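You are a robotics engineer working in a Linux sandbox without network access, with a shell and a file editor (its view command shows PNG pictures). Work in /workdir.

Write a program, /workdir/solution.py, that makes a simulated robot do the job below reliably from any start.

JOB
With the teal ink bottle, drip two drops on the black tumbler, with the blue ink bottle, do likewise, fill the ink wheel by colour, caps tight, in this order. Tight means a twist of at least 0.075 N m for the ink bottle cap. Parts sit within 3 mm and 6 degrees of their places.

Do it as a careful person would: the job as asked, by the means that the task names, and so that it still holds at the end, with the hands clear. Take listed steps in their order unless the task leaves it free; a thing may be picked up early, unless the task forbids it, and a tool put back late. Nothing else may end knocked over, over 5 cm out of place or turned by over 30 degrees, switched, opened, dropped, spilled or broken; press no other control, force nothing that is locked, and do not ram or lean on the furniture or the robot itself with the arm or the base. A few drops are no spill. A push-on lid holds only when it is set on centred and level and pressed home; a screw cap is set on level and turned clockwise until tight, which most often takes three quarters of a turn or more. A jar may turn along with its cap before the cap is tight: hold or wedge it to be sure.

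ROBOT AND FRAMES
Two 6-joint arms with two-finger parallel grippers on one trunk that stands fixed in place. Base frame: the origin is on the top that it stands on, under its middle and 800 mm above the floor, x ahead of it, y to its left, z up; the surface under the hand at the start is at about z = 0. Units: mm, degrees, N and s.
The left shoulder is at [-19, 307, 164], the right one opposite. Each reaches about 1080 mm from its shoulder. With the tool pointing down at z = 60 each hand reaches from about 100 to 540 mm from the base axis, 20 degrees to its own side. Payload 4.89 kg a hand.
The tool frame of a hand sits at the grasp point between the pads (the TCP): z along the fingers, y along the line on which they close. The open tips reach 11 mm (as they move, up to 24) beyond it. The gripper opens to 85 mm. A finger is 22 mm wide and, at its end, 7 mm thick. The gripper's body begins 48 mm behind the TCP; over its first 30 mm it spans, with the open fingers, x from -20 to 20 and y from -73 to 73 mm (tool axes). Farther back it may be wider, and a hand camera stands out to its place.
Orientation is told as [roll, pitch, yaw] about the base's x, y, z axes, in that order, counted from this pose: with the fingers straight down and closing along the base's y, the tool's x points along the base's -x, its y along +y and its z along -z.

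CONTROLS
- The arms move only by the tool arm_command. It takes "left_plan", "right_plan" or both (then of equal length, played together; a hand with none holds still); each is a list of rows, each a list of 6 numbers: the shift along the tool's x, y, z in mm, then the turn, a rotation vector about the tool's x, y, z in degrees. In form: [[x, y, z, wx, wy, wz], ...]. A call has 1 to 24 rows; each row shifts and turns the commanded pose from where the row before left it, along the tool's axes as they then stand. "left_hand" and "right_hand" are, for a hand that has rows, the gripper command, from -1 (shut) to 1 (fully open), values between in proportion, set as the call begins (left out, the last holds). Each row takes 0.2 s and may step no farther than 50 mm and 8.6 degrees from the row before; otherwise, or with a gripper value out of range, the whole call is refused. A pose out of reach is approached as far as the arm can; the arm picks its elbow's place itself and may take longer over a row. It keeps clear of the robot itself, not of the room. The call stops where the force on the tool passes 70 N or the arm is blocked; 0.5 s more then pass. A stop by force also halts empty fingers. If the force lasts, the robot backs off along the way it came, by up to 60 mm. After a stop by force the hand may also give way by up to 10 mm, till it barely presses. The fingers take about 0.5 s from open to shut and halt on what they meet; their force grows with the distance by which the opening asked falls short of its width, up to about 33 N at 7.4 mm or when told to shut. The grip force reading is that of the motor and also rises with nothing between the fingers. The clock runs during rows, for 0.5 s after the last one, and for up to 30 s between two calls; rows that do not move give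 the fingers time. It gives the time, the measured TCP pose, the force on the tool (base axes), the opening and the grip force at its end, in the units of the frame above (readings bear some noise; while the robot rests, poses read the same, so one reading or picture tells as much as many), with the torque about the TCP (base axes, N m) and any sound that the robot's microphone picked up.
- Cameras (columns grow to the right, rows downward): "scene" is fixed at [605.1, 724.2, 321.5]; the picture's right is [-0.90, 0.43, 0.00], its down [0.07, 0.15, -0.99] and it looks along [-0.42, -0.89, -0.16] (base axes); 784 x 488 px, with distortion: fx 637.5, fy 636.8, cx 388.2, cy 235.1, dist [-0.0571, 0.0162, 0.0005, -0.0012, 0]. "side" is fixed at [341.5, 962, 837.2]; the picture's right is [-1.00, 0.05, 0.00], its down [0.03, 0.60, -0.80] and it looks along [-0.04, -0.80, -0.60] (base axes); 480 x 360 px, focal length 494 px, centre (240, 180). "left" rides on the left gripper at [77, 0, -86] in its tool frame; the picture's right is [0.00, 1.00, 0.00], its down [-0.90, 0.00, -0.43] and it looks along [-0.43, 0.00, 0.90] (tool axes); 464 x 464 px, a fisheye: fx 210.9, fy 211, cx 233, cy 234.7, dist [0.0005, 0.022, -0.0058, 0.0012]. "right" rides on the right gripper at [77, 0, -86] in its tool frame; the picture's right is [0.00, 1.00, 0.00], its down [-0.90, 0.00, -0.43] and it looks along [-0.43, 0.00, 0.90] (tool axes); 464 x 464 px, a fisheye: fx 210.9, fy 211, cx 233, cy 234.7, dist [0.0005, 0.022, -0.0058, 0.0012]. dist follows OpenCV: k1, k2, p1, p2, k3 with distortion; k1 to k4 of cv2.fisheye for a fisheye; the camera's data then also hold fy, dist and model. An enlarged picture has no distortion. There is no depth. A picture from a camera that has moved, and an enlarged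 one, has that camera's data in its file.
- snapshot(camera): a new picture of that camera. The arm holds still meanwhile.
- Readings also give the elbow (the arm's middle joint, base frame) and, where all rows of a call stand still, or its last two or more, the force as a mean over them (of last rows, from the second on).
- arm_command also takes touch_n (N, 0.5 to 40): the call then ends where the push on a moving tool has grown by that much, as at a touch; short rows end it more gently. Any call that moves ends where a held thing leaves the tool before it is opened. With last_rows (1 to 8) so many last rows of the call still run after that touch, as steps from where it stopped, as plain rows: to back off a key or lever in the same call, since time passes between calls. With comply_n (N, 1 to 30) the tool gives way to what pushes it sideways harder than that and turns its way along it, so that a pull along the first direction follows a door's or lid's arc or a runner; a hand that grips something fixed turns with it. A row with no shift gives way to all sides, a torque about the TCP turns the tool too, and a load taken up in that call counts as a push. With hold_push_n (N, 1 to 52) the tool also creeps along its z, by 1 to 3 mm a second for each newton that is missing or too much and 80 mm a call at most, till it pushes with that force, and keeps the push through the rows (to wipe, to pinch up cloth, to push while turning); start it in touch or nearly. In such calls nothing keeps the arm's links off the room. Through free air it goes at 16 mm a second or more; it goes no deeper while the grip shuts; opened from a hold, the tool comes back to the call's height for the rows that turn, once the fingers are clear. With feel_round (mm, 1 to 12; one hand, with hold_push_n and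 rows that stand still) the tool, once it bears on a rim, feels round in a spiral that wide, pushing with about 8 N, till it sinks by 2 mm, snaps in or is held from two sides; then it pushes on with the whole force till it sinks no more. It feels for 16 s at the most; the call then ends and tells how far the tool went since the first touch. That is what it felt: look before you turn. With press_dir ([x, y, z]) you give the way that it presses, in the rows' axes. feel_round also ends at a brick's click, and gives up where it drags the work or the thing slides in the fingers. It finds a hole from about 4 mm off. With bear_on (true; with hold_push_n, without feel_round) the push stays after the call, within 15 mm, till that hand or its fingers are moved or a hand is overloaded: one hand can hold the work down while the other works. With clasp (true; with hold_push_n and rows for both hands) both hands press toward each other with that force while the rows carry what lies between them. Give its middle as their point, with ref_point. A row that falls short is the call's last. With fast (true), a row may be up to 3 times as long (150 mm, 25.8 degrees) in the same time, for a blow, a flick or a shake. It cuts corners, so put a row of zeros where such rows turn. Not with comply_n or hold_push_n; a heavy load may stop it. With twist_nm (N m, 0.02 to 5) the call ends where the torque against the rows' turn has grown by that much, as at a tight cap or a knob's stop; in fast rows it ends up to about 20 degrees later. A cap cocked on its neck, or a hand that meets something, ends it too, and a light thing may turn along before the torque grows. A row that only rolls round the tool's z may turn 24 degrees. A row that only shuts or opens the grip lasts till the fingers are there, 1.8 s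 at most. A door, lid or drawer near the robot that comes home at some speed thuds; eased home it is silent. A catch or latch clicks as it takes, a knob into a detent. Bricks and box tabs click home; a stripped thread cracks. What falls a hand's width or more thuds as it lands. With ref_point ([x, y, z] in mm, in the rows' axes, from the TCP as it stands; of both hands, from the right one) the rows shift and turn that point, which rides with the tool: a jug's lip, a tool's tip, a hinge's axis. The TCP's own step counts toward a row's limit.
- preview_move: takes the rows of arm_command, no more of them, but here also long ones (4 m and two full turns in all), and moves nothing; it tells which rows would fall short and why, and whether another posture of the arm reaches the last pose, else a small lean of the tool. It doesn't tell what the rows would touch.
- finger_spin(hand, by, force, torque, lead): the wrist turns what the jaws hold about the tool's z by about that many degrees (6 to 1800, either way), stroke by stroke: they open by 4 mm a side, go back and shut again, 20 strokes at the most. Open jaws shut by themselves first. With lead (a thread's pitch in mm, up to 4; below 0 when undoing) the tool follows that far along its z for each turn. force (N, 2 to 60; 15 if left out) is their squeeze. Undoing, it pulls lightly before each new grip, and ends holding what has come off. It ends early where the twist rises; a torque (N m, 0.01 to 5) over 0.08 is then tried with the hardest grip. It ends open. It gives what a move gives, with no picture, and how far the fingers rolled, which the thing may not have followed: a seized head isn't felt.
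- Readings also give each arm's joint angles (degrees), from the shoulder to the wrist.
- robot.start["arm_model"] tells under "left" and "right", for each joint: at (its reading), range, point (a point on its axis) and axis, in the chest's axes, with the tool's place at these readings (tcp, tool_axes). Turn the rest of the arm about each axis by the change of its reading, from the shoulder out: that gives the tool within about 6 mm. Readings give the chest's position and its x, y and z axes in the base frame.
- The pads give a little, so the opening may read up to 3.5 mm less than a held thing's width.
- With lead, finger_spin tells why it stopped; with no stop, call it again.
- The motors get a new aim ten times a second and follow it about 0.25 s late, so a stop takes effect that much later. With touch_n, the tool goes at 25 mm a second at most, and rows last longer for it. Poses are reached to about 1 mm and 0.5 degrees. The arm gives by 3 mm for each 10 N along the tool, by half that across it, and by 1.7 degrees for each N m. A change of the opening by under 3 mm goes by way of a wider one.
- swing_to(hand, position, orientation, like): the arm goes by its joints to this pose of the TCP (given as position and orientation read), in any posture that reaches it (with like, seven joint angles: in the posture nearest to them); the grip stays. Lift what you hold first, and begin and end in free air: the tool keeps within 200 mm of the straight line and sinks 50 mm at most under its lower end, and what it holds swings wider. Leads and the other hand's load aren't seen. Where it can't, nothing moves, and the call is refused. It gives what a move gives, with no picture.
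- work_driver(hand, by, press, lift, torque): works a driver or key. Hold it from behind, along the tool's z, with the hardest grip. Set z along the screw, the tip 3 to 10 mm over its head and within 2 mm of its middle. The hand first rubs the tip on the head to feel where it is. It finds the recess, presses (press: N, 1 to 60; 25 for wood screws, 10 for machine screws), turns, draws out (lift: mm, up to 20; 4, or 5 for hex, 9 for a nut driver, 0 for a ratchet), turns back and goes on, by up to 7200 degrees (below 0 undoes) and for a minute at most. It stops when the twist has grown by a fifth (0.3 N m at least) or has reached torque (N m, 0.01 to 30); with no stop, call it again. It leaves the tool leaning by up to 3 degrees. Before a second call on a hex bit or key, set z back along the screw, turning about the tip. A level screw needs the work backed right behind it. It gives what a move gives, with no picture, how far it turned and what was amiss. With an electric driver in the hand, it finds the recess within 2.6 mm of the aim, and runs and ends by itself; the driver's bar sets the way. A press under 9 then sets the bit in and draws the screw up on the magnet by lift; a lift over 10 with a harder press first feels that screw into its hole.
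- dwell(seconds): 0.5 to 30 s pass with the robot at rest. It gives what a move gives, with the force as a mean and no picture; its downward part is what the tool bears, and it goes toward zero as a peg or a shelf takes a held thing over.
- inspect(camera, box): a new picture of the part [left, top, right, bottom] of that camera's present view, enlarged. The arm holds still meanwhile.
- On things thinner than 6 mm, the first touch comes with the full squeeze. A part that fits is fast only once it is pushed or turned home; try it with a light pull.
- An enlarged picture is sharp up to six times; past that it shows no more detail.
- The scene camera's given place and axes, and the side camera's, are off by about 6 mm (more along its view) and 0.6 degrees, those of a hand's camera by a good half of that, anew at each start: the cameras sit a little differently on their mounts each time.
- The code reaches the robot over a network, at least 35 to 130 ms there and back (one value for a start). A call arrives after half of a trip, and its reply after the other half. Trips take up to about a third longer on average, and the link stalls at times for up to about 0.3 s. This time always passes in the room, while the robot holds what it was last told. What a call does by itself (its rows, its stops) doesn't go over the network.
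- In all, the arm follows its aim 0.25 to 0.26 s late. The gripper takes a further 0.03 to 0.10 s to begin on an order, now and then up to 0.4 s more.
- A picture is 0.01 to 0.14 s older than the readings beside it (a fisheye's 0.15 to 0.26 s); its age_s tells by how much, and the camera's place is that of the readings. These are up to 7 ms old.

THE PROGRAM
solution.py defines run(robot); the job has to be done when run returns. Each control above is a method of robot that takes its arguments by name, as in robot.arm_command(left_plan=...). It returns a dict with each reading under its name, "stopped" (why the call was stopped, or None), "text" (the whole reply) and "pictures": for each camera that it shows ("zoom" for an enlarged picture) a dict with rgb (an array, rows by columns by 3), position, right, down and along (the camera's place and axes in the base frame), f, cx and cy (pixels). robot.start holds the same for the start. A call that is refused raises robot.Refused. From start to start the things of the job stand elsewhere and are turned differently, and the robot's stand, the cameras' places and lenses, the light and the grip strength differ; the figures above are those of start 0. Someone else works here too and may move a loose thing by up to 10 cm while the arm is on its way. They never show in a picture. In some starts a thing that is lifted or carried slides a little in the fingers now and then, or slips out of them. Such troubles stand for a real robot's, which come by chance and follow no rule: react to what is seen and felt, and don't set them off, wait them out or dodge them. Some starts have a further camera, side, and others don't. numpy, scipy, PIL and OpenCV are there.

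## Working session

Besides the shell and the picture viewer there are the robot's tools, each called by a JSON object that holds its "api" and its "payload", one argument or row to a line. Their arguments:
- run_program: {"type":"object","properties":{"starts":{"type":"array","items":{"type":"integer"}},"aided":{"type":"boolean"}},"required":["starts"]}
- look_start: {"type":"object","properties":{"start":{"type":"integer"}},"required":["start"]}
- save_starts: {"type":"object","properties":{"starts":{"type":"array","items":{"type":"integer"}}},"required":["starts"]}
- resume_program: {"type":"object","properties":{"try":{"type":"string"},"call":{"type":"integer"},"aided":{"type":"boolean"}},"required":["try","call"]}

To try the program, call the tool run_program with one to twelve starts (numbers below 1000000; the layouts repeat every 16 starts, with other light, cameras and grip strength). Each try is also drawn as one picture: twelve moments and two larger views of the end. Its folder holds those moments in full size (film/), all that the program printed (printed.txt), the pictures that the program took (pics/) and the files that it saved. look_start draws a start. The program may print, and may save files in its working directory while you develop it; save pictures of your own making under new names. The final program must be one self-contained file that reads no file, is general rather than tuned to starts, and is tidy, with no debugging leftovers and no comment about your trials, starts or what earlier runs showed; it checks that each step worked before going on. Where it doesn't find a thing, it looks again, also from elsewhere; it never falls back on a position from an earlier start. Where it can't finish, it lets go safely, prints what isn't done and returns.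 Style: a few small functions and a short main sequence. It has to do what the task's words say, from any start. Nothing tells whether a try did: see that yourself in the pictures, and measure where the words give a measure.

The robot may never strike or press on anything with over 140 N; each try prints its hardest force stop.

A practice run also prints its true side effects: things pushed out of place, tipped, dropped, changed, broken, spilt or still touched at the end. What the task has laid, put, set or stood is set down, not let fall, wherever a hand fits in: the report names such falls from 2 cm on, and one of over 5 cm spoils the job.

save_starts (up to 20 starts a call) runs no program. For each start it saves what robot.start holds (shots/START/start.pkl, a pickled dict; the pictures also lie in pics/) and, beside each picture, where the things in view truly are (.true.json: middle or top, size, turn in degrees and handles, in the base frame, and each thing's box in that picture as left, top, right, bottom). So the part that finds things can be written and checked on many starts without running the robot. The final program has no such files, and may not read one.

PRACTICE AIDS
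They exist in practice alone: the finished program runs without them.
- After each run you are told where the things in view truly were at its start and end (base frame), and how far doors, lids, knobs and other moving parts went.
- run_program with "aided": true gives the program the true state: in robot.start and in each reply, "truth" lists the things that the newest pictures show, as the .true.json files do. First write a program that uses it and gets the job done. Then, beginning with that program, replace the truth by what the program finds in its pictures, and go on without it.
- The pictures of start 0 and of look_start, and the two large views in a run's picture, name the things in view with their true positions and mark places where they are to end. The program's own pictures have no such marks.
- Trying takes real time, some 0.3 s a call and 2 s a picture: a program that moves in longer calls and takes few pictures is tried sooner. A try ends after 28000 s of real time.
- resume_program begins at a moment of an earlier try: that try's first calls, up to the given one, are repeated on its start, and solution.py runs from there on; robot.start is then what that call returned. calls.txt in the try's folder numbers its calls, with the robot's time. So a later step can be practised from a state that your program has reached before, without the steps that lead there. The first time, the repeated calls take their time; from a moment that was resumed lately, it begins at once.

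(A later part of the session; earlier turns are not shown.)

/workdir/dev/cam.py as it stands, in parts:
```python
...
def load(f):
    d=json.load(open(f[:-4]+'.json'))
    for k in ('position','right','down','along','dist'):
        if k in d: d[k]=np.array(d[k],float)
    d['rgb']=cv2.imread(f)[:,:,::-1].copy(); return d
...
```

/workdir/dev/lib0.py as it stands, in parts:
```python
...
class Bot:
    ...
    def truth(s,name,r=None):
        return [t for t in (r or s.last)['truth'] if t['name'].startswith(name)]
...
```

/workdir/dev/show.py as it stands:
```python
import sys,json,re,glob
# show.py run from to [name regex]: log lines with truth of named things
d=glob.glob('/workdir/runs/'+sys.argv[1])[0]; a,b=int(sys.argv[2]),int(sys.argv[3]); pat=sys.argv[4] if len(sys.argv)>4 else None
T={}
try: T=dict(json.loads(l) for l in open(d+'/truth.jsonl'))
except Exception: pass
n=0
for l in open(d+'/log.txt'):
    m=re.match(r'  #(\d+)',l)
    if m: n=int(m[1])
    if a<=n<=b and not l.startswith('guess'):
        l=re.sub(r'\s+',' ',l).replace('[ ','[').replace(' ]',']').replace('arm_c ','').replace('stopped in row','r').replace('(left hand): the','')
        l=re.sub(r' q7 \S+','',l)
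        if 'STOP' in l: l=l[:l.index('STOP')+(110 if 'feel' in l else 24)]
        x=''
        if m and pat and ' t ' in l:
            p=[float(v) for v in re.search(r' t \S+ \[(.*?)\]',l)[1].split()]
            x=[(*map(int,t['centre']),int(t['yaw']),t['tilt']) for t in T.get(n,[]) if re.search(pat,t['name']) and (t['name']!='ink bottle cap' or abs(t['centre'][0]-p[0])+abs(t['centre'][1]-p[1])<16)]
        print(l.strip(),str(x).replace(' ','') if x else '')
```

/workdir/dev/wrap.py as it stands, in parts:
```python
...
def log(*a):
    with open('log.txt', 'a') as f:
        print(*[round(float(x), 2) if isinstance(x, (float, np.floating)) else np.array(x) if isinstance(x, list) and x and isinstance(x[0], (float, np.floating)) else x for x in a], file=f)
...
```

```bash
cd /workdir && head -12 runs/026_start42/printed.txt; cat dev/kin.py; python3 - <<'E'
import pickle,glob,json,numpy as np
np.set_printoptions(suppress=True,precision=1,linewidth=200)
s=pickle.load(open('/workdir/shots/10/start.pkl','rb'))
for side in ('left','right'):
    m=s['arm_model'][side]
    print(side,{k:np.array(v).tolist() for k,v in m.items()})
for i in list(range(16))+[23,31,39,60,1000,1001,1002,1003]:
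    try: s=pickle.load(open(f'/workdir/shots/{i}/start.pkl','rb'))
    except Exception: continue
    T={}
    for f in glob.glob(f'/workdir/shots/{i}/pics/*.true.json'):
        j=json.load(open(f)); j=j if isinstance(j,list) else j.get('things',j)
        for t in j:
            if 'ink bottle' in t['name'] and 'cap' not in t['name']: T[t['name'].split()[0]]=t['centre'][:2]
    rb=np.array(s['arm_model']['right']['point'][0][:2])
    print(i,s['chest position'],rb,[(k,v,int(np.hypot(*(v-rb)))) for k,v in sorted(T.items(),key=lambda kv:np.hypot(*(np.array(kv[1])-[100,-450])))[:2]])
E
```

```text
[71.2, 51.2, 0.0, 32.3, 83.3, 90.3, 11.3] [161.2, 101.7, 428.0]
(187, -413) -150 left hand would fall short: row 4, 5, 6 (row 4: the arm would meet the other arm; short by 21.0 mm and 0.0 degrees; no clear posture reaches the last pose from here; it does with the tool turned by [-14.0, 4.0, 0.0] degrees about the base axes)
(187, -413) -60 left hand would fall short: row 3, 4, 5, 6 (row 3: the arm would meet the other arm; short by 34.0 mm and 0.0 degrees; no clear posture reaches the last pose from here)
(187, -413) 30 left hand would fall short: row 3, 4, 5, 6 (row 3: the arm would meet the other arm; short by 36.0 mm and 0.0 degrees; no clear posture reaches the last pose from here; it does with the tool turned by [-15.0, 26.0, 0.0] degrees about the base axes)
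(150, -450) -150 left hand would fall short: row 1, 2, 3, 4, 5, 6 (row 1: joint 3 at its end (1 is at the shoulder); short by 5.0 mm and 5.0 degrees; no clear posture reaches the last pose from here)
(150, -450) -60 left hand would fall short: row 1, 2, 3, 4, 5, 6 (row 1: joint 3 at its end (1 is at the shoulder); short by 8.0 mm and 0.0 degrees; no clear posture reaches the last pose from here)
(150, -450) 30 left hand would fall short: row 1, 2, 3, 4, 5, 6 (row 1: joint 3 at its end (1 is at the shoulder); short by 5.0 mm and 5.0 degrees; no clear posture reaches the last pose from here)
(187, -480) -150 left hand would fall short: row 1, 2, 5, 6 (row 1: joint 3 at its end (1 is at the shoulder); short by 41.0 mm and 44.0 degrees; no clear posture reaches the last pose from here)
(187, -480) -60 left hand would fall short: row 1, 2, 4, 5, 6 (row 1: joint 3 at its end (1 is at the shoulder); short by 43.0 mm and 0.0 degrees; no clear posture reaches the last pose from here; it does with the tool turned by [-14.0, 4.0, 0.0] degrees about the base axes)
(187, -480) 30 left hand would fall short: row 1, 2, 5, 6 (row 1: joint 3 at its end (1 is at the shoulder); short by 41.0 mm and 44.0 degrees; no clear posture reaches the last pose from here)
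(260, -470) -150 left hand would fall short: row 1, 2, 3 (row 1: joint 3 at its end (1 is at the shoulder); short by 47.0 mm and 44.0 degrees; another posture of the arm reaches the last pose)
(260, -470) -60 left hand would fall short: row 1, 2 (row 1: joint 3 at its end (1 is at the shoulder); short by 51.0 mm and 0.0 degrees; another posture of the arm reaches the last pose)
import numpy as np
from scipy.spatial.transform import Rotation as Rot
from lib0 import MODEL, rpy, rot, to_rpy, Z
J=(0,1,3,4,5,6)
def fk_all(h,q):
    m=MODEL[h]
    P=np.array(m['point']+[m['tcp']],float); A=np.array(m['axis'],float); R=np.array(m['tool_axes'],float).T
    for j in J[::-1]:
        T=rot(m['axis'][j],q[j]-m['at'][j]); c=np.array(m['point'][j])
        P[j+1:]=(P[j+1:]-c)@T.T+c; A[j+1:]=A[j+1:]@T.T; R=T@R
    return P+[0,0,164],A,R
def ik(h,q,p,R):
    q=np.array(q,float)
    for it in range(50):
        P,A,Rc=fk_all(h,q)
        e=np.r_[(p-P[7])/200,Rot.from_matrix(R@Rc.T).as_rotvec()]
        if np.linalg.norm(e)<1e-4: break
        Jm=np.array([np.r_[np.cross(A[j],P[7]-P[j])/200,A[j]] for j in J]).T
        d=np.linalg.solve(Jm.T@Jm+1e-4*np.eye(6),Jm.T@e)
        d*=min(1,0.2/abs(d).max())
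        q[list(J)]+=np.degrees(d)
    return q,np.linalg.norm(e)*200
def track(h,q,poses,verbose=True):
    P,A,R=fk_all(h,q); a=(P[7],R)
    for p,R1 in poses:
        p=np.array(p,float)
        w=Rot.from_matrix(a[1].T@R1).as_rotvec(); lo=np.full(7,1e9);hi=-lo; zmin=1e9;emax=0
        for t in np.linspace(0,1,21)[1:]:
            q,e=ik(h,q,a[0]+(p-a[0])*t,a[1]@Rot.from_rotvec(w*t).as_matrix())
            lo=np.minimum(lo,q);hi=np.maximum(hi,q);P,A,_=fk_all(h,q);zmin=min(zmin,P[4,2],P[5,2]);emax=max(e,emax)
        a=(p,R1); rg=np.array(MODEL[h]['range'])
        bad=[j for j in J if lo[j]<rg[j,0] or hi[j]>rg[j,1]]
        if verbose: print(p.round(),'q',q.round(),'elbow',P[3].round(),'w1',P[4].round(),'w2',P[5].round(),'w3',(P[7]-242*R1[:,2]).round(),'zmin %.0f err %.1f'%(zmin,emax),'BAD' if bad else '',bad or '')
    return q
def aim(az,tilt,roll=0):
    "tool z leaning by tilt toward azimuth az, camera on the upper side for roll 0"
    return rot(Z,az)@rot([0,1,0],-tilt)@rpy([0,0,180])@rot(Z,roll)
left {'at': [32.78, 26.01, 0.0, 63.11, 89.13, 90.0, 32.78], 'range': [[-170.0, 170.0], [-95.0, 112.0], [0.0, 0.0], [2.0, 164.0], [-66.0, 273.0], [-170.0, 170.0], [-175.0, 175.0]], 'point': [[60.0, 420.0, 0.0], [-14.7, 304.0, 0.0], [-14.7, 304.0, 0.0], [212.9, 313.2, 382.0], [542.5, 101.0, 388.0], [473.7, -5.8, 388.0], [557.8, -59.9, 288.0]], 'axis': [[0.0, 0.0, -1.0], [0.5414, 0.8408, 0.0], [0.0, 0.0, 0.0], [0.5414, 0.8408, 0.0], [-0.5414, -0.8408, 0.0], [0.8408, -0.5414, 0.0002], [-0.0001, 0.0002, 1.0]], 'slides': [False, False, False, False, False, False, False], 'tcp': [557.8, -60.0, 146.0], 'tool_axes': [[-1.0, 0.0, -0.0001], [0.0, 1.0, -0.0002], [0.0001, -0.0002, -1.0]]}
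right {'at': [-2.43, -43.38, 0.0, 119.08, 75.7, 90.0, -2.43], 'range': [[-170.0, 170.0], [-95.0, 112.0], [0.0, 0.0], [2.0, 164.0], [-66.0, 273.0], [-170.0, 170.0], [-175.0, 175.0]], 'point': [[60.0, -420.0, 0.0], [65.8, -282.1, 0.0], [65.8, -282.1, 0.0], [-231.4, -400.6, 308.9], [148.1, -416.7, 405.8], [153.5, -289.8, 405.8], [253.4, -294.1, 305.8]], 'axis': [[0.0, 0.0, 1.0], [0.0423, 0.9991, 0.0], [0.0, 0.0, 0.0], [0.0423, 0.9991, 0.0], [-0.0423, -0.9991, 0.0], [-0.9991, 0.0423, -0.0001], [0.0001, 0.0, -1.0]], 'slides': [False, False, False, False, False, False, False], 'tcp': [253.4, -294.1, 163.7], 'tool_axes': [[-1.0, 0.0, -0.0001], [0.0, 1.0, 0.0], [0.0001, 0.0, -1.0]]}
0 [-0.2, 0.0, 164.0] [  60. -420.] [('pink', [209.0, -364.0], 159), ('purple', [206.0, -267.0], 211)]
1 [-0.2, -0.2, 163.9] [  60. -420.] [('pink', [163.0, -322.0], 142), ('purple', [237.0, -315.0], 205)]
2 [0.1, 0.0, 164.1] [  60. -420.] [('pink', [234.0, -380.0], 178), ('purple', [184.0, -313.0], 163)]
3 [0.1, -0.0, 163.9] [  60. -420.] [('pink', [186.0, -387.0], 130), ('purple', [201.0, -318.0], 174)]
4 [0.1, 0.1, 164.0] [  60. -420.] [('pink', [213.0, -410.0], 153), ('purple', [162.0, -320.0], 142)]
5 [-0.1, 0.0, 164.0] [  60. -420.] [('pink', [205.0, -361.0], 156), ('purple', [184.0, -272.0], 193)]
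6 [-0.0, 0.1, 164.0] [  60. -420.] [('pink', [215.0, -377.0], 160), ('purple', [154.0, -296.0], 155)]
7 [-0.0, 0.0, 163.9] [  60. -420.] [('pink', [189.0, -410.0], 129), ('purple', [152.0, -339.0], 122)]
8 [0.0, -0.2, 164.0] [  60. -420.] [('pink', [204.0, -391.0], 146), ('purple', [166.0, -299.0], 160)]
9 [0.2, 0.2, 163.9] [  60. -420.] [('purple', [179.0, -327.0], 151), ('pink', [244.0, -352.0], 196)]
10 [-0.1, -0.1, 164.1] [  60. -420.] [('pink', [187.0, -413.0], 127), ('purple', [157.0, -302.0], 152)]
11 [0.1, 0.0, 164.0] [  60. -420.] [('pink', [165.0, -308.0], 153), ('purple', [251.0, -320.0], 215)]
12 [-0.2, -0.3, 163.9] [  60. -420.] [('pink', [238.0, -409.0], 178), ('purple', [207.0, -316.0], 180)]
13 [0.0, -0.2, 163.8] [  60. -420.] [('pink', [176.0, -394.0], 118), ('purple', [217.0, -331.0], 180)]
14 [0.1, -0.1, 164.1] [  60. -420.] [('pink', [221.0, -404.0], 161), ('purple', [216.0, -327.0], 181)]
15 [-0.0, -0.0, 163.9] [  60. -420.] [('pink', [221.0, -362.0], 171), ('blue', [174.0, -297.0], 167)]
23 [0.1, 0.1, 164.0] [  60. -420.] [('pink', [189.0, -410.0], 129), ('purple', [152.0, -339.0], 122)]
31 [-0.0, -0.2, 164.0] [  60. -420.] [('pink', [221.0, -362.0], 171), ('blue', [174.0, -297.0], 167)]
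39 [0.2, -0.0, 164.1] [  60. -420.] [('pink', [189.0, -410.0], 129), ('purple', [152.0, -339.0], 122)]
60 [0.1, -0.0, 163.9] [  60. -420.] [('pink', [237.0, -409.0], 177), ('purple', [207.0, -316.0], 180)]
1000 [-0.2, -0.3, 164.0] [  60. -420.] [('pink', [204.0, -391.0], 146), ('purple', [166.0, -299.0], 160)]
1001 [-0.0, -0.2, 164.1] [  60. -420.] [('purple', [179.0, -327.0], 151), ('pink', [244.0, -352.0], 196)]
1002 [0.1, 0.2, 164.1] [  60. -420.] [('pink', [187.0, -413.0], 127), ('purple', [157.0, -302.0], 152)]
1003 [-0.0, -0.2, 164.0] [  60. -420.] [('pink', [165.0, -308.0], 153), ('purple', [251.0, -320.0], 215)]
```

```bash
cd /workdir && cat > dev/moved.py <<'E'
import json,glob,sys,re,numpy as np
for d in sorted(sum([glob.glob('/workdir/runs/'+a) for a in sys.argv[1:]],[])):
    P={int(m[1]):np.array(m[2].split(),float) for m in re.finditer(r'#(\d+) .* t \S+ \[(.*?)\]',open(d+'/log.txt').read())}
    last={}; out=[]
    for l in open(d+'/truth.jsonl'):
        n,T=json.loads(l)
        for t in T:
            if t['name'] in ('ink bottle cap','lid'): continue
            c=np.array(t['centre'])
            if t['name'] in last:
                n0,c0=last[t['name']]
                if np.linalg.norm(c-c0)>6 and not any(np.linalg.norm(P[k]-c0)<70 for k in range(n0-1,n+1) if k in P): out.append((t['name'],n0,n,c0.tolist(),c.tolist()))
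            last[t['name']]=n,c
    print(d[-11:],out[:4])
E
python3 dev/moved.py '023_*' '025_*'
```

```text
023_start32 [('glitter jar', 24, 280, [535.0, -130.0, 43.0], [535.0, -205.0, 43.0]), ('glitter jar', 280, 280, [535.0, -205.0, 43.0], [535.0, -130.0, 43.0]), ('glitter jar', 280, 281, [535.0, -130.0, 43.0], [535.0, -205.0, 43.0]), ('glitter jar', 281, 281, [535.0, -205.0, 43.0], [535.0, -130.0, 43.0])]
023_start33 [('glitter jar', 23, 217, [535.0, -180.0, 43.0], [535.0, -255.0, 43.0]), ('glitter jar', 217, 217, [535.0, -255.0, 43.0], [535.0, -180.0, 43.0]), ('glitter jar', 217, 218, [535.0, -180.0, 43.0], [535.0, -255.0, 43.0]), ('glitter jar', 218, 218, [535.0, -255.0, 43.0], [535.0, -180.0, 43.0])]
023_start35 []
023_start44 [('glitter jar', 24, 168, [535.0, -180.0, 43.0], [535.0, -255.0, 43.0]), ('glitter jar', 168, 168, [535.0, -255.0, 43.0], [535.0, -180.0, 43.0]), ('glitter jar', 168, 169, [535.0, -180.0, 43.0], [535.0, -255.0, 43.0]), ('glitter jar', 169, 169, [535.0, -255.0, 43.0], [535.0, -180.0, 43.0])]
025_start34 [('glitter jar', 160, 160, [535.0, -255.0, 43.0], [535.0, -180.0, 43.0]), ('glitter jar', 160, 161, [535.0, -180.0, 43.0], [535.0, -255.0, 43.0]), ('glitter jar', 161, 161, [535.0, -255.0, 43.0], [535.0, -180.0, 43.0]), ('glitter jar', 161, 162, [535.0, -180.0, 43.0], [535.0, -255.0, 43.0])]
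025_start36 [('glitter jar', 23, 161, [535.0, -180.0, 43.0], [535.0, -255.0, 43.0]), ('glitter jar', 161, 161, [535.0, -255.0, 43.0], [535.0, -180.0, 43.0]), ('glitter jar', 161, 162, [535.0, -180.0, 43.0], [535.0, -255.0, 43.0]), ('glitter jar', 162, 162, [535.0, -255.0, 43.0], [535.0, -180.0, 43.0])]
025_start37 [('glitter jar', 23, 143, [535.0, -130.0, 43.0], [535.0, -205.0, 43.0]), ('glitter jar', 143, 143, [535.0, -205.0, 43.0], [535.0, -130.0, 43.0]), ('glitter jar', 143, 144, [535.0, -130.0, 43.0], [535.0, -205.0, 43.0]), ('glitter jar', 144, 144, [535.0, -205.0, 43.0], [535.0, -130.0, 43.0])]
025_start38 [('glitter jar', 136, 136, [535.0, -255.0, 43.0], [535.0, -180.0, 43.0]), ('glitter jar', 136, 137, [535.0, -180.0, 43.0], [535.0, -255.0, 43.0]), ('glitter jar', 137, 137, [535.0, -255.0, 43.0], [535.0, -180.0, 43.0]), ('glitter jar', 137, 138, [535.0, -180.0, 43.0], [535.0, -255.0, 43.0])]
025_start40 [('glitter jar', 23, 157, [535.0, -180.0, 43.0], [535.0, -255.0, 43.0]), ('glitter jar', 157, 157, [535.0, -255.0, 43.0], [535.0, -180.0, 43.0]), ('glitter jar', 157, 158, [535.0, -180.0, 43.0], [535.0, -255.0, 43.0]), ('glitter jar', 158, 158, [535.0, -255.0, 43.0], [535.0, -180.0, 43.0])]
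025_start41 [('parchment sheet', 145, 146, [365.0, 89.0, 1.0], [370.0, 96.0, 1.0]), ('glitter jar', 19, 156, [535.0, -180.0, 43.0], [535.0, -255.0, 43.0]), ('glitter jar', 156, 156, [535.0, -255.0, 43.0], [535.0, -180.0, 43.0]), ('glitter jar', 156, 157, [535.0, -180.0, 43.0], [535.0, -255.0, 43.0])]
025_start42 [('glitter jar', 23, 140, [535.0, -180.0, 43.0], [535.0, -255.0, 43.0]), ('glitter jar', 140, 140, [535.0, -255.0, 43.0], [535.0, -180.0, 43.0]), ('glitter jar', 140, 141, [535.0, -180.0, 43.0], [535.0, -255.0, 43.0]), ('glitter jar', 141, 141, [535.0, -255.0, 43.0], [535.0, -180.0, 43.0])]
025_start43 []
```

```bash
cd /workdir && sed -i "s/('ink bottle cap','lid')/('ink bottle cap','lid','glitter jar') or sum(u['name']==t['name'] for u in T)>1/" dev/moved.py; python3 dev/moved.py '023_*' '025_*' | cut -c1-400; python3 - <<'E'
import json,glob
for d in sorted(glob.glob('/workdir/runs/025_*')):
    last=None;o=[]
    for l in open(d+'/truth.jsonl'):
        n,T=json.loads(l)
        for t in T:
            if 'parch' in t['name']:
                c=(t['centre'],t['yaw'])
                if c!=last: o.append((n,*map(int,t['centre'][:2]),int(t['yaw']))); last=c
    print(d[-2:],o)
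E
python3 dev/show.py 025_start41 108 117 'blue|parch' | cut -c1-180;  python3 dev/show.py 025_start41 143 149 'blue|parch' | cut -c1-180; python3 dev/show.py 025_start38 250 292 'teal|cap|blue' | grep -E 'touch|locate|wheel|hand=0' | cut -c1-220
```

```text
023_start32 []
023_start33 []
023_start35 []
023_start44 []
025_start34 []
025_start36 []
025_start37 []
025_start38 []
025_start40 []
025_start41 [('parchment sheet', 145, 146, [365.0, 89.0, 1.0], [370.0, 96.0, 1.0])]
025_start42 []
025_start43 []
wheel 0.35 [414.75 -199.95 20.07] [0.46 0.55 0.57 0.43 0. 0.62 0.47 0.44 0.44] 
#254 plan=11 touch_n=3 t 410.3 [468.1 -220.1 110.6] [-0.1 0. 89.9] F [0.2 0.3 1.1] M 0.05 w 21.9 g 43.3 STOP r 7  force on the t [(470,-220,55,-159,0),(445,-250,55,-38,0),(468,-219,102,41,1)]
#256 plan=11 touch_n=3 t 413.8 [470.1 -219.5 109.7] [-0.1 0. 90.4] F [0.1 0.5 0.1] M -0.01 w 21.9 g 44.0 STOP r 7  force on the t [(470,-220,55,-159,0),(445,-250,55,-38,0),(470,-219,101,41,1)]
#258 plan=11 touch_n=3 t 417.2 [466.2 -219.1 110.6] [-0.1 0. 89.9] F [0.4 0.3 0.8] M -0.01 w 21.9 g 43.8 STOP r 7  force on the t [(470,-220,55,-159,0),(445,-250,55,-38,0),(466,-219,102,41,1)]
#260 plan=11 touch_n=3 t 420.6 [469.4 -217.4 110.7] [0.4 0.2 89.9] F [0.4 0.4 1.3] M 0.0 w 21.9 g 43.3 STOP r 7  force on the t [(470,-220,55,-159,0),(445,-250,55,-38,0),(470,-217,102,41,1)]
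#262 plan=11 touch_n=3 t 424.0 [467.5 -221.1 110.6] [-0.1 0. 89.9] F [-0.3 -0.4 1.3] M 0.01 w 21.9 g 43.8 STOP r 7  force on the t [(470,-220,55,-159,0),(445,-250,55,-38,0),(468,-221,102,41,1)]
#264 plan=11 touch_n=3 t 427.4 [467.1 -218.1 110.6] [0. 0. 89.9] F [0.4 0.3 0.6] M -0.02 w 21.9 g 43.9 STOP r 7  force on the t [(470,-220,55,-159,0),(445,-250,55,-38,0),(467,-217,102,41,1)]
#266 plan=11 touch_n=3 t 431.1 [469.5 -221.5 104.4] [0. 0. 90.4] F [-0.5 -0.2 1.2] M 0.01 w 21.9 g 43.6 STOP r 8  force on the t [(470,-220,55,-159,0),(445,-250,55,-38,0),(470,-221,96,41,1)]
locate cap None 0.69 [160. -231.25 0.] [161.3 -232.82 0.] [0. 0. 1.] 
#273 plan=9 touch_n=5 t 450.5 [161. -233.2 25.2] [0.2 -0.1 -139.6] F [-0.6 -0.4 -0.1] M 0.0 w 34.8 g 0.1 [(470,-220,55,-162,0),(445,-250,55,-39,0),(162,-233,17,-90,0)]
#274 plan=1 hand=0.0 t 451.5 [161. -233.2 25.3] [0.3 -0.1 -140.] F [-0.8 0. -0.4] M -0.02 w 22.2 g 44.0 [(470,-220,55,-162,0),(445,-250,55,-39,0),(162,-233,17,-90,1)]
wheel 0.33 [415.03 -200.12 20.04] [0.48 0.52 0.45 0.38 0. 0.55 0.37 0.43 0.44] 
#280 plan=10 touch_n=3 t 466.3 [443.6 -249.5 109.9] [0.2 0. 90.] F [-0.6 0.3 0.1] M 0.03 w 22.2 g 44.1 STOP r 6  force on the t [(470,-220,55,-162,0),(445,-250,55,-39,0),(444,-250,102,140,1)]
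#282 plan=11 touch_n=3 t 469.9 [445.3 -248.7 103.6] [-0.3 -0.1 90.] F [-0.2 -0.7 1.2] M 0.0 w 22.2 g 44.0 STOP r 8  force on the t [(470,-220,55,-162,0),(445,-250,55,-39,0),(445,-249,96,140,0)]
#283 plan=2 hold_push_n=8 feel_round=3.5 t 487.5 [445.2 -249.4 93.7] [-0.3 0. 89.2] F [0.7 -0.4 7.6] M 0.01 w 21.6 g 43.4 {'the left tool went since the first touch': [-0.2, -0.8, -1.8]} [(471,-220,55,-162,0),(445,-250,5
wheel 0.31 [415.89 -200.33 20.34] [0.49 0.53 0.47 0.36 0. 0.57 0.38 0.42 0.41] 
#290 plan=8 touch_n=3 t 507.4 [372.3 -164.9 105.6] [0. 0. 89.9] F [0.1 0.5 1.4] M -0.04 w 14.3 g 0.3 STOP r 8  force on the t [(471,-220,55,-162,0),(445,-250,55,-24,0),(373,-164,85,37,0)]
#291 plan=1 hand=0.0 t 508.4 [372.3 -164.9 106.1] [0. 0. 89.9] F [0.1 -0.8 1.6] M -0.02 w 11.2 g 43.8 [(471,-220,55,-162,0),(445,-250,55,-24,0),(372,-163,85,29,1)]Traceback (most recent call last):
  File "<stdin>", line 8, in <module>
KeyError: 'yaw'
Traceback (most recent call last):
  File "/workdir/dev/show.py", line 18, in <module>
    x=[(*map(int,t['centre']),int(t['yaw']),t['tilt']) for t in T.get(n,[]) if re.search(pat,t['name']) and (t['name']!='ink bottle cap' or abs(t['centre'][0]-p[0])+abs(t['centre'][1]-p[1])<16)]
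                                  ~^^^^^^^
KeyError: 'yaw'
Traceback (most recent call last):
  File "/workdir/dev/show.py", line 18, in <module>
    x=[(*map(int,t['centre']),int(t['yaw']),t['tilt']) for t in T.get(n,[]) if re.search(pat,t['name']) and (t['name']!='ink bottle cap' or abs(t['centre'][0]-p[0])+abs(t['centre'][1]-p[1])<16)]
                                  ~^^^^^^^
KeyError: 'yaw'
```

```bash
cd /workdir && wc -l src/*.py && cat src/a_head.py src/b_vision.py
```

```text
  143 src/a_head.py
  268 src/b_vision.py
  146 src/c_hand.py
  121 src/d_bench.py
  100 src/e_handling.py
  180 src/f_job.py
  958 total
"""Drip teal and blue ink on the tumbler, fill the ink wheel by colour and screw the caps tight.

The left arm does the work and its hand camera does the looking; the right arm is folded away.
Units are mm, degrees, N and s, in the base frame.
"""
import time
from contextlib import suppress
from dataclasses import dataclass, replace
from functools import partial

import cv2
import numpy as np
from numpy.linalg import norm
from scipy import ndimage
from scipy.optimize import least_squares, linear_sum_assignment
from scipy.spatial.transform import Rotation

UP = np.array([0.0, 0.0, 1.0])
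STILL = [0.0] * 6

HUES = dict(gold=37, red=358, orange=19, yellow=47, green=120, teal=180, blue=226, purple=266,
            pink=333)
SHADES = [*HUES, "white"]
COLOURS = SHADES[1:]  # gold has no well
INKS, DROPS = ("teal", "blue"), 2
ATTEMPTS = 10
ATTEMPTS = 4  #DEV

# Things are stacks of cones: (height, radius, height, radius, grey level).
CAP_SEAT, COLLAR = 56, 13.5
CAP = [(0, 10.6, COLLAR, 10.6, 95), (COLLAR, 6.4, 33.7, 4.9, 55), (34, 3.9, 34, 3.9, 95)]
BODY = [(0, 14.2, 43, 14.2, 230), (43, 14.2, 54, 9, 230), (2, 13.5, 26, 13.5, 170),
        (26, 13.5, 26, 13.5, 120)]
SHAPES = {
    "cap": CAP,
    "capped": BODY + [(a + CAP_SEAT, ra, b + CAP_SEAT, rb, grey) for a, ra, b, rb, grey in CAP],
    "open": BODY + [(54, 8.5, 65, 7.3, 250), (68, 2.8, 78, 2.6, 60), (78, 2.6, 86, 1.6, 60)],
}
FOUND = 0.27  # the share of its outline that shows a thing to be there
GRIP_HEIGHT = {"cap": 26, "capped": 76, "open": 79}  # of the tool, in a grasp from above
TUMBLER_RADIUS = 37.5
WHEEL_RADIUS, WELL_CIRCLE, WELL_RIM, WELL_FLOOR = 76, 57, 26, 12

# The hand as balls (x, y, z, radius) in its tool frame: fingers, body, wrist and camera.
HAND = np.array([(0, side * y, z, radius) for side in (-1, 1)
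                 for y, z, radius in ((20, 8, 11), (26, -18, 15), (40, -45, 18), (45, -70, 20))]
                + [(0, 0, 0, 18), (0, 0, -110, 42), (0, 0, -175, 45), (0, 0, -242, 60),
                   (77, 0, -86, 28)])
CAMERA_OFFSET, FINGERTIPS = 77, 24
PICTURE_AGE = 0.3  # for so long a picture may still show the arm on its way
AISLE = -20  # the yaw at which a low hand fits between the tumbler and the wheel
CARRY = 190  # at this height of the tool a held bottle clears the others
YAWS = np.arange(-200, 91, 10)  # what the left wrist allows all over the table
STATIONS = [((300, 120, 260), 0), ((260, -110, 230), 0), ((260, -330, 230), 30),
            ((370, -320, 230), -180), ((370, -100, 230), -180), ((370, 120, 260), -180)]


class Trouble(Exception):
    """A step went wrong; it may be tried again after a new look at the table."""


@dataclass(eq=False)
class Thing:
    """A bottle or a loose cap: the middle of its underside and the direction of its axis."""
    shape: str
    foot: np.ndarray
    axis: np.ndarray
    colour: str = None
    shades: np.ndarray = None  # how well each of SHADES suits it

    @property
    def radius(self):
        return SHAPES[self.shape][0][1]

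    @property
    def length(self):
        return SHAPES[self.shape][-1][2]

    @property
    def stands(self):
        return self.axis[2] > 0.5

    @property
    def balls(self):
        return np.array([[*self.at(height), radius] for part in SHAPES[self.shape]
                         for height, radius in (part[:2], part[2:4])])

    def at(self, height):
        return self.foot + height * self.axis

    def overlaps(self, other):
        return apart(self.balls[:, None], other.balls).min() < 20


# ---------------------------------------------------------------- geometry

def heading(degrees):
    angle = np.radians(degrees)
    return np.stack([np.cos(angle), np.sin(angle), 0 * angle], -1)


def bearing(vector):
    return np.degrees(np.arctan2(vector[1], vector[0]))


def wrap(degrees):
    return (degrees + 180) % 360 - 180


def level(point, z):
    return np.array([point[0], point[1], z], float)


def apart(a, b):
    """Distance seen from above."""
    return norm(np.subtract(a, b)[..., :2], axis=-1)


def tool_axes(orientation, roll=0):
    """The tool's axes as columns, for an orientation as read and a further roll about its z."""
    turn = Rotation.from_euler("xyz", orientation, degrees=True)
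    return (turn * Rotation.from_euler("YZ", [180, roll], degrees=True)).as_matrix()


def posed(angles):
    yaw, tilt, roll = angles
    return tool_axes([0, tilt, yaw], roll)


def grid(centre, half, step):
    """A level square of points; rows run along x and columns along y."""
    n = round(half / step)
    x, y = np.mgrid[-n:n + 1, -n:n + 1] * step
    return np.dstack([x, y, 0 * x]) + centre


def rows_through(poses):
    """The rows of arm_command that lead through a list of (position, axes)."""
    return [[*map(float, a.T @ (q - p)),
             *map(float, Rotation.from_matrix(a.T @ b).as_rotvec(degrees=True))]
            for (p, a), (q, b) in zip(poses, poses[1:])]


# ---------------------------------------------------------------- pictures

class View:
    """A picture of the hand camera, whose pose is corrected by the error of its mount."""

    def __init__(self, picture, mount):
        axes = np.array([picture["right"], picture["down"], picture["along"]], float).T
        self.picture = picture
        self.eye = picture["position"] + axes @ mount[:3]
        self.axes = axes @ Rotation.from_rotvec(mount[3:], degrees=True).as_matrix()

    def pixel(self, points):
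        lens = self.picture
        x, y, z = np.moveaxis((points - self.eye) @ self.axes, -1, 0)
        scale = 1 / np.maximum(z, 1e-3)
        if lens.get("model") == "fisheye":
            off_axis = np.hypot(x, y) + 1e-9
            angle = np.arctan2(off_axis, z)
            scale = angle * np.polyval([*lens["dist"][::-1], 1], angle ** 2) / off_axis
        return np.stack([lens["cx"] + lens["f"] * x * scale,
                         lens["cy"] + lens.get("fy", lens["f"]) * y * scale], -1)

    def colours(self, points):
        """What is seen at a two-dimensional array of points; the table is about (1, 1, 1)."""
        where = (self.pixel(points) - 0.5).astype(np.float32)
        return cv2.remap(self.picture["rgb"], where, None, cv2.INTER_LINEAR,
                         borderMode=cv2.BORDER_REPLICATE)

    def cast(self, points, z):
        """Where the lines of sight through the points meet the height z."""
        rays = points - self.eye
        return self.eye + rays * (z - self.eye[2]) / rays[..., 2:]


def balanced(picture):
    """The picture with its colours divided by that of its bright, grey parts."""
    rgb = np.asarray(picture["rgb"], np.float32)
    grey = rgb.min(2)
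    table = np.median(rgb[grey >= 0.7 * np.percentile(grey, 90)], 0)
    return dict(picture, rgb=rgb / np.maximum(table, 1))


def edges(image, faint, blur=0.7):
    """Gradients of about unit length, and shorter where they are faint."""
    slope = np.dstack(np.gradient(cv2.GaussianBlur(image.astype(np.float32), (0, 0), blur)))
    return slope / np.sqrt((slope ** 2).sum(2, keepdims=True) + faint ** 2)


def agreement(seen, drawn):
    """For each shift of the drawn edges, the share of them that is seen."""
    return cv2.matchTemplate(seen, drawn, cv2.TM_CCORR) / norm(drawn, axis=2).sum()


def peak(scores, step):
    """The best of a square of scores, and its shift from the middle."""
    inner = scores[1:-1, 1:-1]
    i, j = np.add(np.unravel_index(inner.argmax(), inner.shape), 1)
    fine = [np.clip((c - a) / (4 * b - 2 * a - 2 * c + 1e-9), -1, 1)
            for a, b, c in (scores[i - 1:i + 2, j], scores[i, j - 1:j + 2])]
    return float(scores[i, j]), level((np.add([i, j], fine) - len(scores) // 2) * step, 0)


def best(scored):
    return max(scored, key=lambda entry: entry[0])


def shades(rgb):
    """For each pixel, how well each of SHADES suits it."""
    hue, saturation, value = np.dsplit(cv2.cvtColor(rgb, cv2.COLOR_RGB2HSV), 3)
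    vivid = np.clip(5 * saturation - 1, 0, 1) * (saturation * value > 0.08)
    return np.dstack([vivid * np.exp(-(wrap(hue - list(HUES.values())) / 12) ** 2),
                      (saturation < 0.15) & (value > 0.75)])


# ---------------------------------------------------------------- bottles and caps in pictures

def likeness(view, thing, reach, step):
    """How well the thing's outline fits the view, for each shift of it within reach."""
    across = np.cross(thing.axis, [1, 0, 0] if thing.stands else UP)
    rim = heading(np.arange(0, 360, 12))[:, :2] @ [across, np.cross(thing.axis, across)]
    parts = SHAPES[thing.shape]
    outlines = [view.cast(np.r_[thing.at(a) + ra * rim, thing.at(b) + rb * rim],
                          thing.at(thing.length - 15)[2]) for a, ra, b, rb, _ in parts]
    low, high = np.min(outlines, (0, 1)), np.max(outlines, (0, 1))
    middle, n = (low + high) / 2, int((high - low).max() / 2 / step) + 5
    sketch = np.full((2 * n + 1, 2 * n + 1), 255, np.uint8)
    for outline, part in zip(outlines, parts):
        corners = np.int32(((outline - middle)[:, 1::-1] / step + n) * 16 + 0.5)
        cv2.fillConvexPoly(sketch, cv2.convexHull(corners), part[4], cv2.LINE_AA, 4)
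    seen = view.colours(grid(middle, (n + round(reach / step)) * step, step)).mean(2)
    return agreement(edges(seen, 0.055 if step < 1 else 0.03), edges(np.log(np.float32(sketch)), 0.8))


def fit_thing(views, thing, reach, step, turns=()):
    """The score and the pose of the best fit near a guess; a lying thing is also turned."""
    fits = []
    for turn in [0] if thing.stands else turns:
        axis = UP if thing.stands else heading(bearing(thing.axis) + turn)
        foot = thing.at(thing.length / 2) - axis * thing.length / 2
        guess = Thing(thing.shape, foot, axis)
        score, shift = peak(np.mean([likeness(v, guess, reach, step) for v in views], 0), step)
        guess.foot = foot + shift
        fits.append((score, guess))
    return best(fits)


def nearest_views(views, point):
    return sorted(views, key=lambda view: apart(view.eye, point))[:4]


def standing_guesses(views):
    """(score, thing) for whatever on the table looks like a standing bottle or cap."""
    xs, ys, half, step = range(90, 600, 60), range(-510, 200, 60), 30, 1.25

    def tile(shape, foot):
        return np.mean([likeness(view, Thing(shape, foot, UP), half, step)[:-1, :-1]
                        for view in nearest_views(views, foot)], 0)

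    guesses = []
    for shape in SHAPES:
        scores = np.block([[tile(shape, level((x, y), 0)) for y in ys] for x in xs])
        for cell in np.argwhere((scores == ndimage.maximum_filter(scores, 25)) & (scores > 0.2)):
            foot = level(cell * step + [xs[0] - half, ys[0] - half], 0)
            guesses.append((scores[tuple(cell)], Thing(shape, foot, UP)))
    return guesses


def merit(guess):
    """By how much a guess beats the scores that clutter gets."""
    score, thing = guess
    if thing.shape == "cap":
        return score - (0.58 if thing.stands else 0.65)
    return score - (0.42 if thing.stands else 0.53)


def distinct(guesses):
    kept = []
    for guess in sorted(guesses, key=merit, reverse=True):
        if not any(guess[1].overlaps(thing) for _, thing in kept):
            kept.append(guess)
    return kept


def find_things(views, wheel):
    """The bottles and caps on the table; what is no good standing thing may be a lying one."""
    guesses = distinct(guess for guess in standing_guesses(views)
                       if apart(guess[1].foot, wheel) > WHEEL_RADIUS)
    for _, hint in [guess for guess in guesses if merit(guess) < 0.05][:8]:
        for shape in SHAPES:
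            lying = Thing(shape, hint.foot, heading(0))
            lying.foot = level(lying.at(-lying.length / 2), lying.radius)
            guesses.append(fit_thing(nearest_views(views, hint.foot), lying, lying.length / 2,
                                     1.25, range(0, 360, 15)))
    for g in distinct(guesses)[:15]: log("guess", merit(g), g[1].shape, g[1].foot, g[1].axis)  #DEV
    return [guess[1] for guess in distinct(guesses) if merit(guess) > 0]


def ink_shades(view, bottle):
    """How well each of SHADES suits a bottle seen from straight above; no colour means white."""
    if bottle.stands:  # the ink and the stained shoulder show round the cap
        radii = np.arange(10.7, 14.3, 0.3)[:, None, None]
        points = bottle.at(50) + radii * heading(np.arange(0, 360, 3))
    else:
        along, across = np.mgrid[1:54:0.5, -13:13.1:0.5][..., None]
        points = bottle.at(along) + across * np.cross(bottle.axis, UP)
    shares = np.append(shades(view.colours(points)).mean((0, 1))[:-1], 0.01)
    return shares / shares.max()


# ---------------------------------------------------------------- wheel and tumbler in pictures

def rim_centres(pose):
    """The middles of the wells' rims, for a wheel at (x, y, turn)."""
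    turns = pose[2] + np.arange(len(COLOURS)) * 360 / len(COLOURS)
    return level(pose, WELL_RIM) + WELL_CIRCLE * heading(turns)


def rim_edges(view, centre, half, step):
    chroma = np.ptp(view.colours(grid(level(centre, WELL_RIM), half, step)), axis=2)
    return edges(np.log(chroma + 0.17), 0.05 + 0.05 * step, 1.2)


def rim_sketch(centres, half, step):
    radius = apart(grid(0, half, step)[:, :, None], centres).min(2)
    outer, inner = (np.clip((edge - radius) / step + 0.5, 0, 1) for edge in (18.6, 16))
    return edges(outer - 0.4 * inner, 5)


def rough_wheel(views, near, reach):
    """The score and the pose (x, y, turn) of the wheel, in the view that shows it best."""
    sketches = {turn: rim_sketch(rim_centres([0, 0, turn]), 81, 1.5) for turn in range(0, 40, 2)}
    fits = []
    for view in views:
        seen = rim_edges(view, near, 81 + reach, 1.5)
        for turn, sketch in sketches.items():
            score, shift = peak(agreement(seen, sketch), 1.5)
            fits.append((score, level(near + shift, turn)))
    return best(fits)


def seen_rims(view, pose, reach):
    """Where each rim is seen, and a weight that is zero for a hidden one."""
    sketch, centres = rim_sketch(np.zeros((1, 3)), 21, 0.3), rim_centres(pose)
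    scores, shifts = zip(*(peak(agreement(rim_edges(view, centre, 21 + reach, 0.3), sketch), 0.3)
                           for centre in centres))
    return centres + shifts, np.clip(np.array(scores) - 0.25, 0, None) * 2


def exact_wheel(view, rough):
    rims, weights = seen_rims(view, rough, 3)
    if np.count_nonzero(weights) < 3:
        raise Trouble("too little of the wheel is in sight")
    return least_squares(lambda pose: ((rim_centres(pose) - rims).T * weights).ravel(), rough,
                         loss="soft_l1", f_scale=0.1).x


def rim_colours(view, pose):
    """The share of each well's rim (rows) that has each of COLOURS (columns)."""
    points = rim_centres(pose)[:, None] + 17.2 * heading(np.arange(0, 360, 5))
    return shades(view.colours(points)).mean(1)[:, 1:]


def fit_mount(views, pose):
    """The camera's error on its mount and the wheel's pose that make all views agree."""
    sights = []
    for view in views:
        rims, weights = seen_rims(view, level(rough_wheel([view], pose, 30)[1], pose[2]), 6)
        sights.append((view.picture, (rims - view.eye) @ view.axes, weights))

    def misses(x):
        errors = [x[3:6] * 0.2]
        for picture, rays, weights in sights:
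            view = View(picture, x[:6])
            rims = view.cast(view.eye + rays @ view.axes.T, WELL_RIM)
            errors.append(((rims - rim_centres(x[6:])).T[:2] * weights).ravel())
        return np.concatenate(errors)

    fit = least_squares(misses, np.r_[np.zeros(6), pose], loss="soft_l1", f_scale=0.2)
    log("mount", fit.x, fit.fun.std(), [w.sum() for *_, w in sights])  #DEV
    if fit.fun.std() > 0.4 or min(np.count_nonzero(weights) for *_, weights in sights) < 6:
        raise Trouble("the views of the wheel do not agree")
    return fit.x[:6], fit.x[6:]


def find_tumbler(views):
    """The two ends of the tumbler's axis: where the views agree on the widest dark bar."""
    bars = []
    for z in range(56, 140, 4):
        layer = grid([350, 50, z], 400, 2)[100:-100]
        dark = np.sort([view.colours(layer).min(2) for view in views], 0)[-2] < 0.35
        dark = ndimage.binary_opening(ndimage.binary_closing(dark, iterations=3), iterations=8)
        labels, count = ndimage.label(dark)
        for patch in (layer[labels == i + 1] for i in range(count)):
            spread, axes = np.linalg.eigh(np.cov(patch.T))
            width, length = np.sqrt(12 * spread[1:])
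            if abs(width / 2 - TUMBLER_RADIUS) < 8 and 170 < length < 260:
                bars.append((len(patch), patch.mean(0) + np.outer([-1, 1], length / 2 * axes[:, 2])))
    if not bars:
        raise Trouble("the tumbler is not in sight")
    return best(bars)[1]


def blueness(view, top):
    """How blue or teal the tumbler's surface is, on a strip across a point on its top."""
    points = grid(0, 27, 0.5)[26:, 32:-32]
    points[..., 2] = np.sqrt(TUMBLER_RADIUS ** 2 - points[..., 0] ** 2) - TUMBLER_RADIUS
    red, _, blue = np.dsplit(cv2.GaussianBlur(view.colours(top + points), (0, 0), 2), 3)
    return (blue - red) / (blue + red + 0.1)
```

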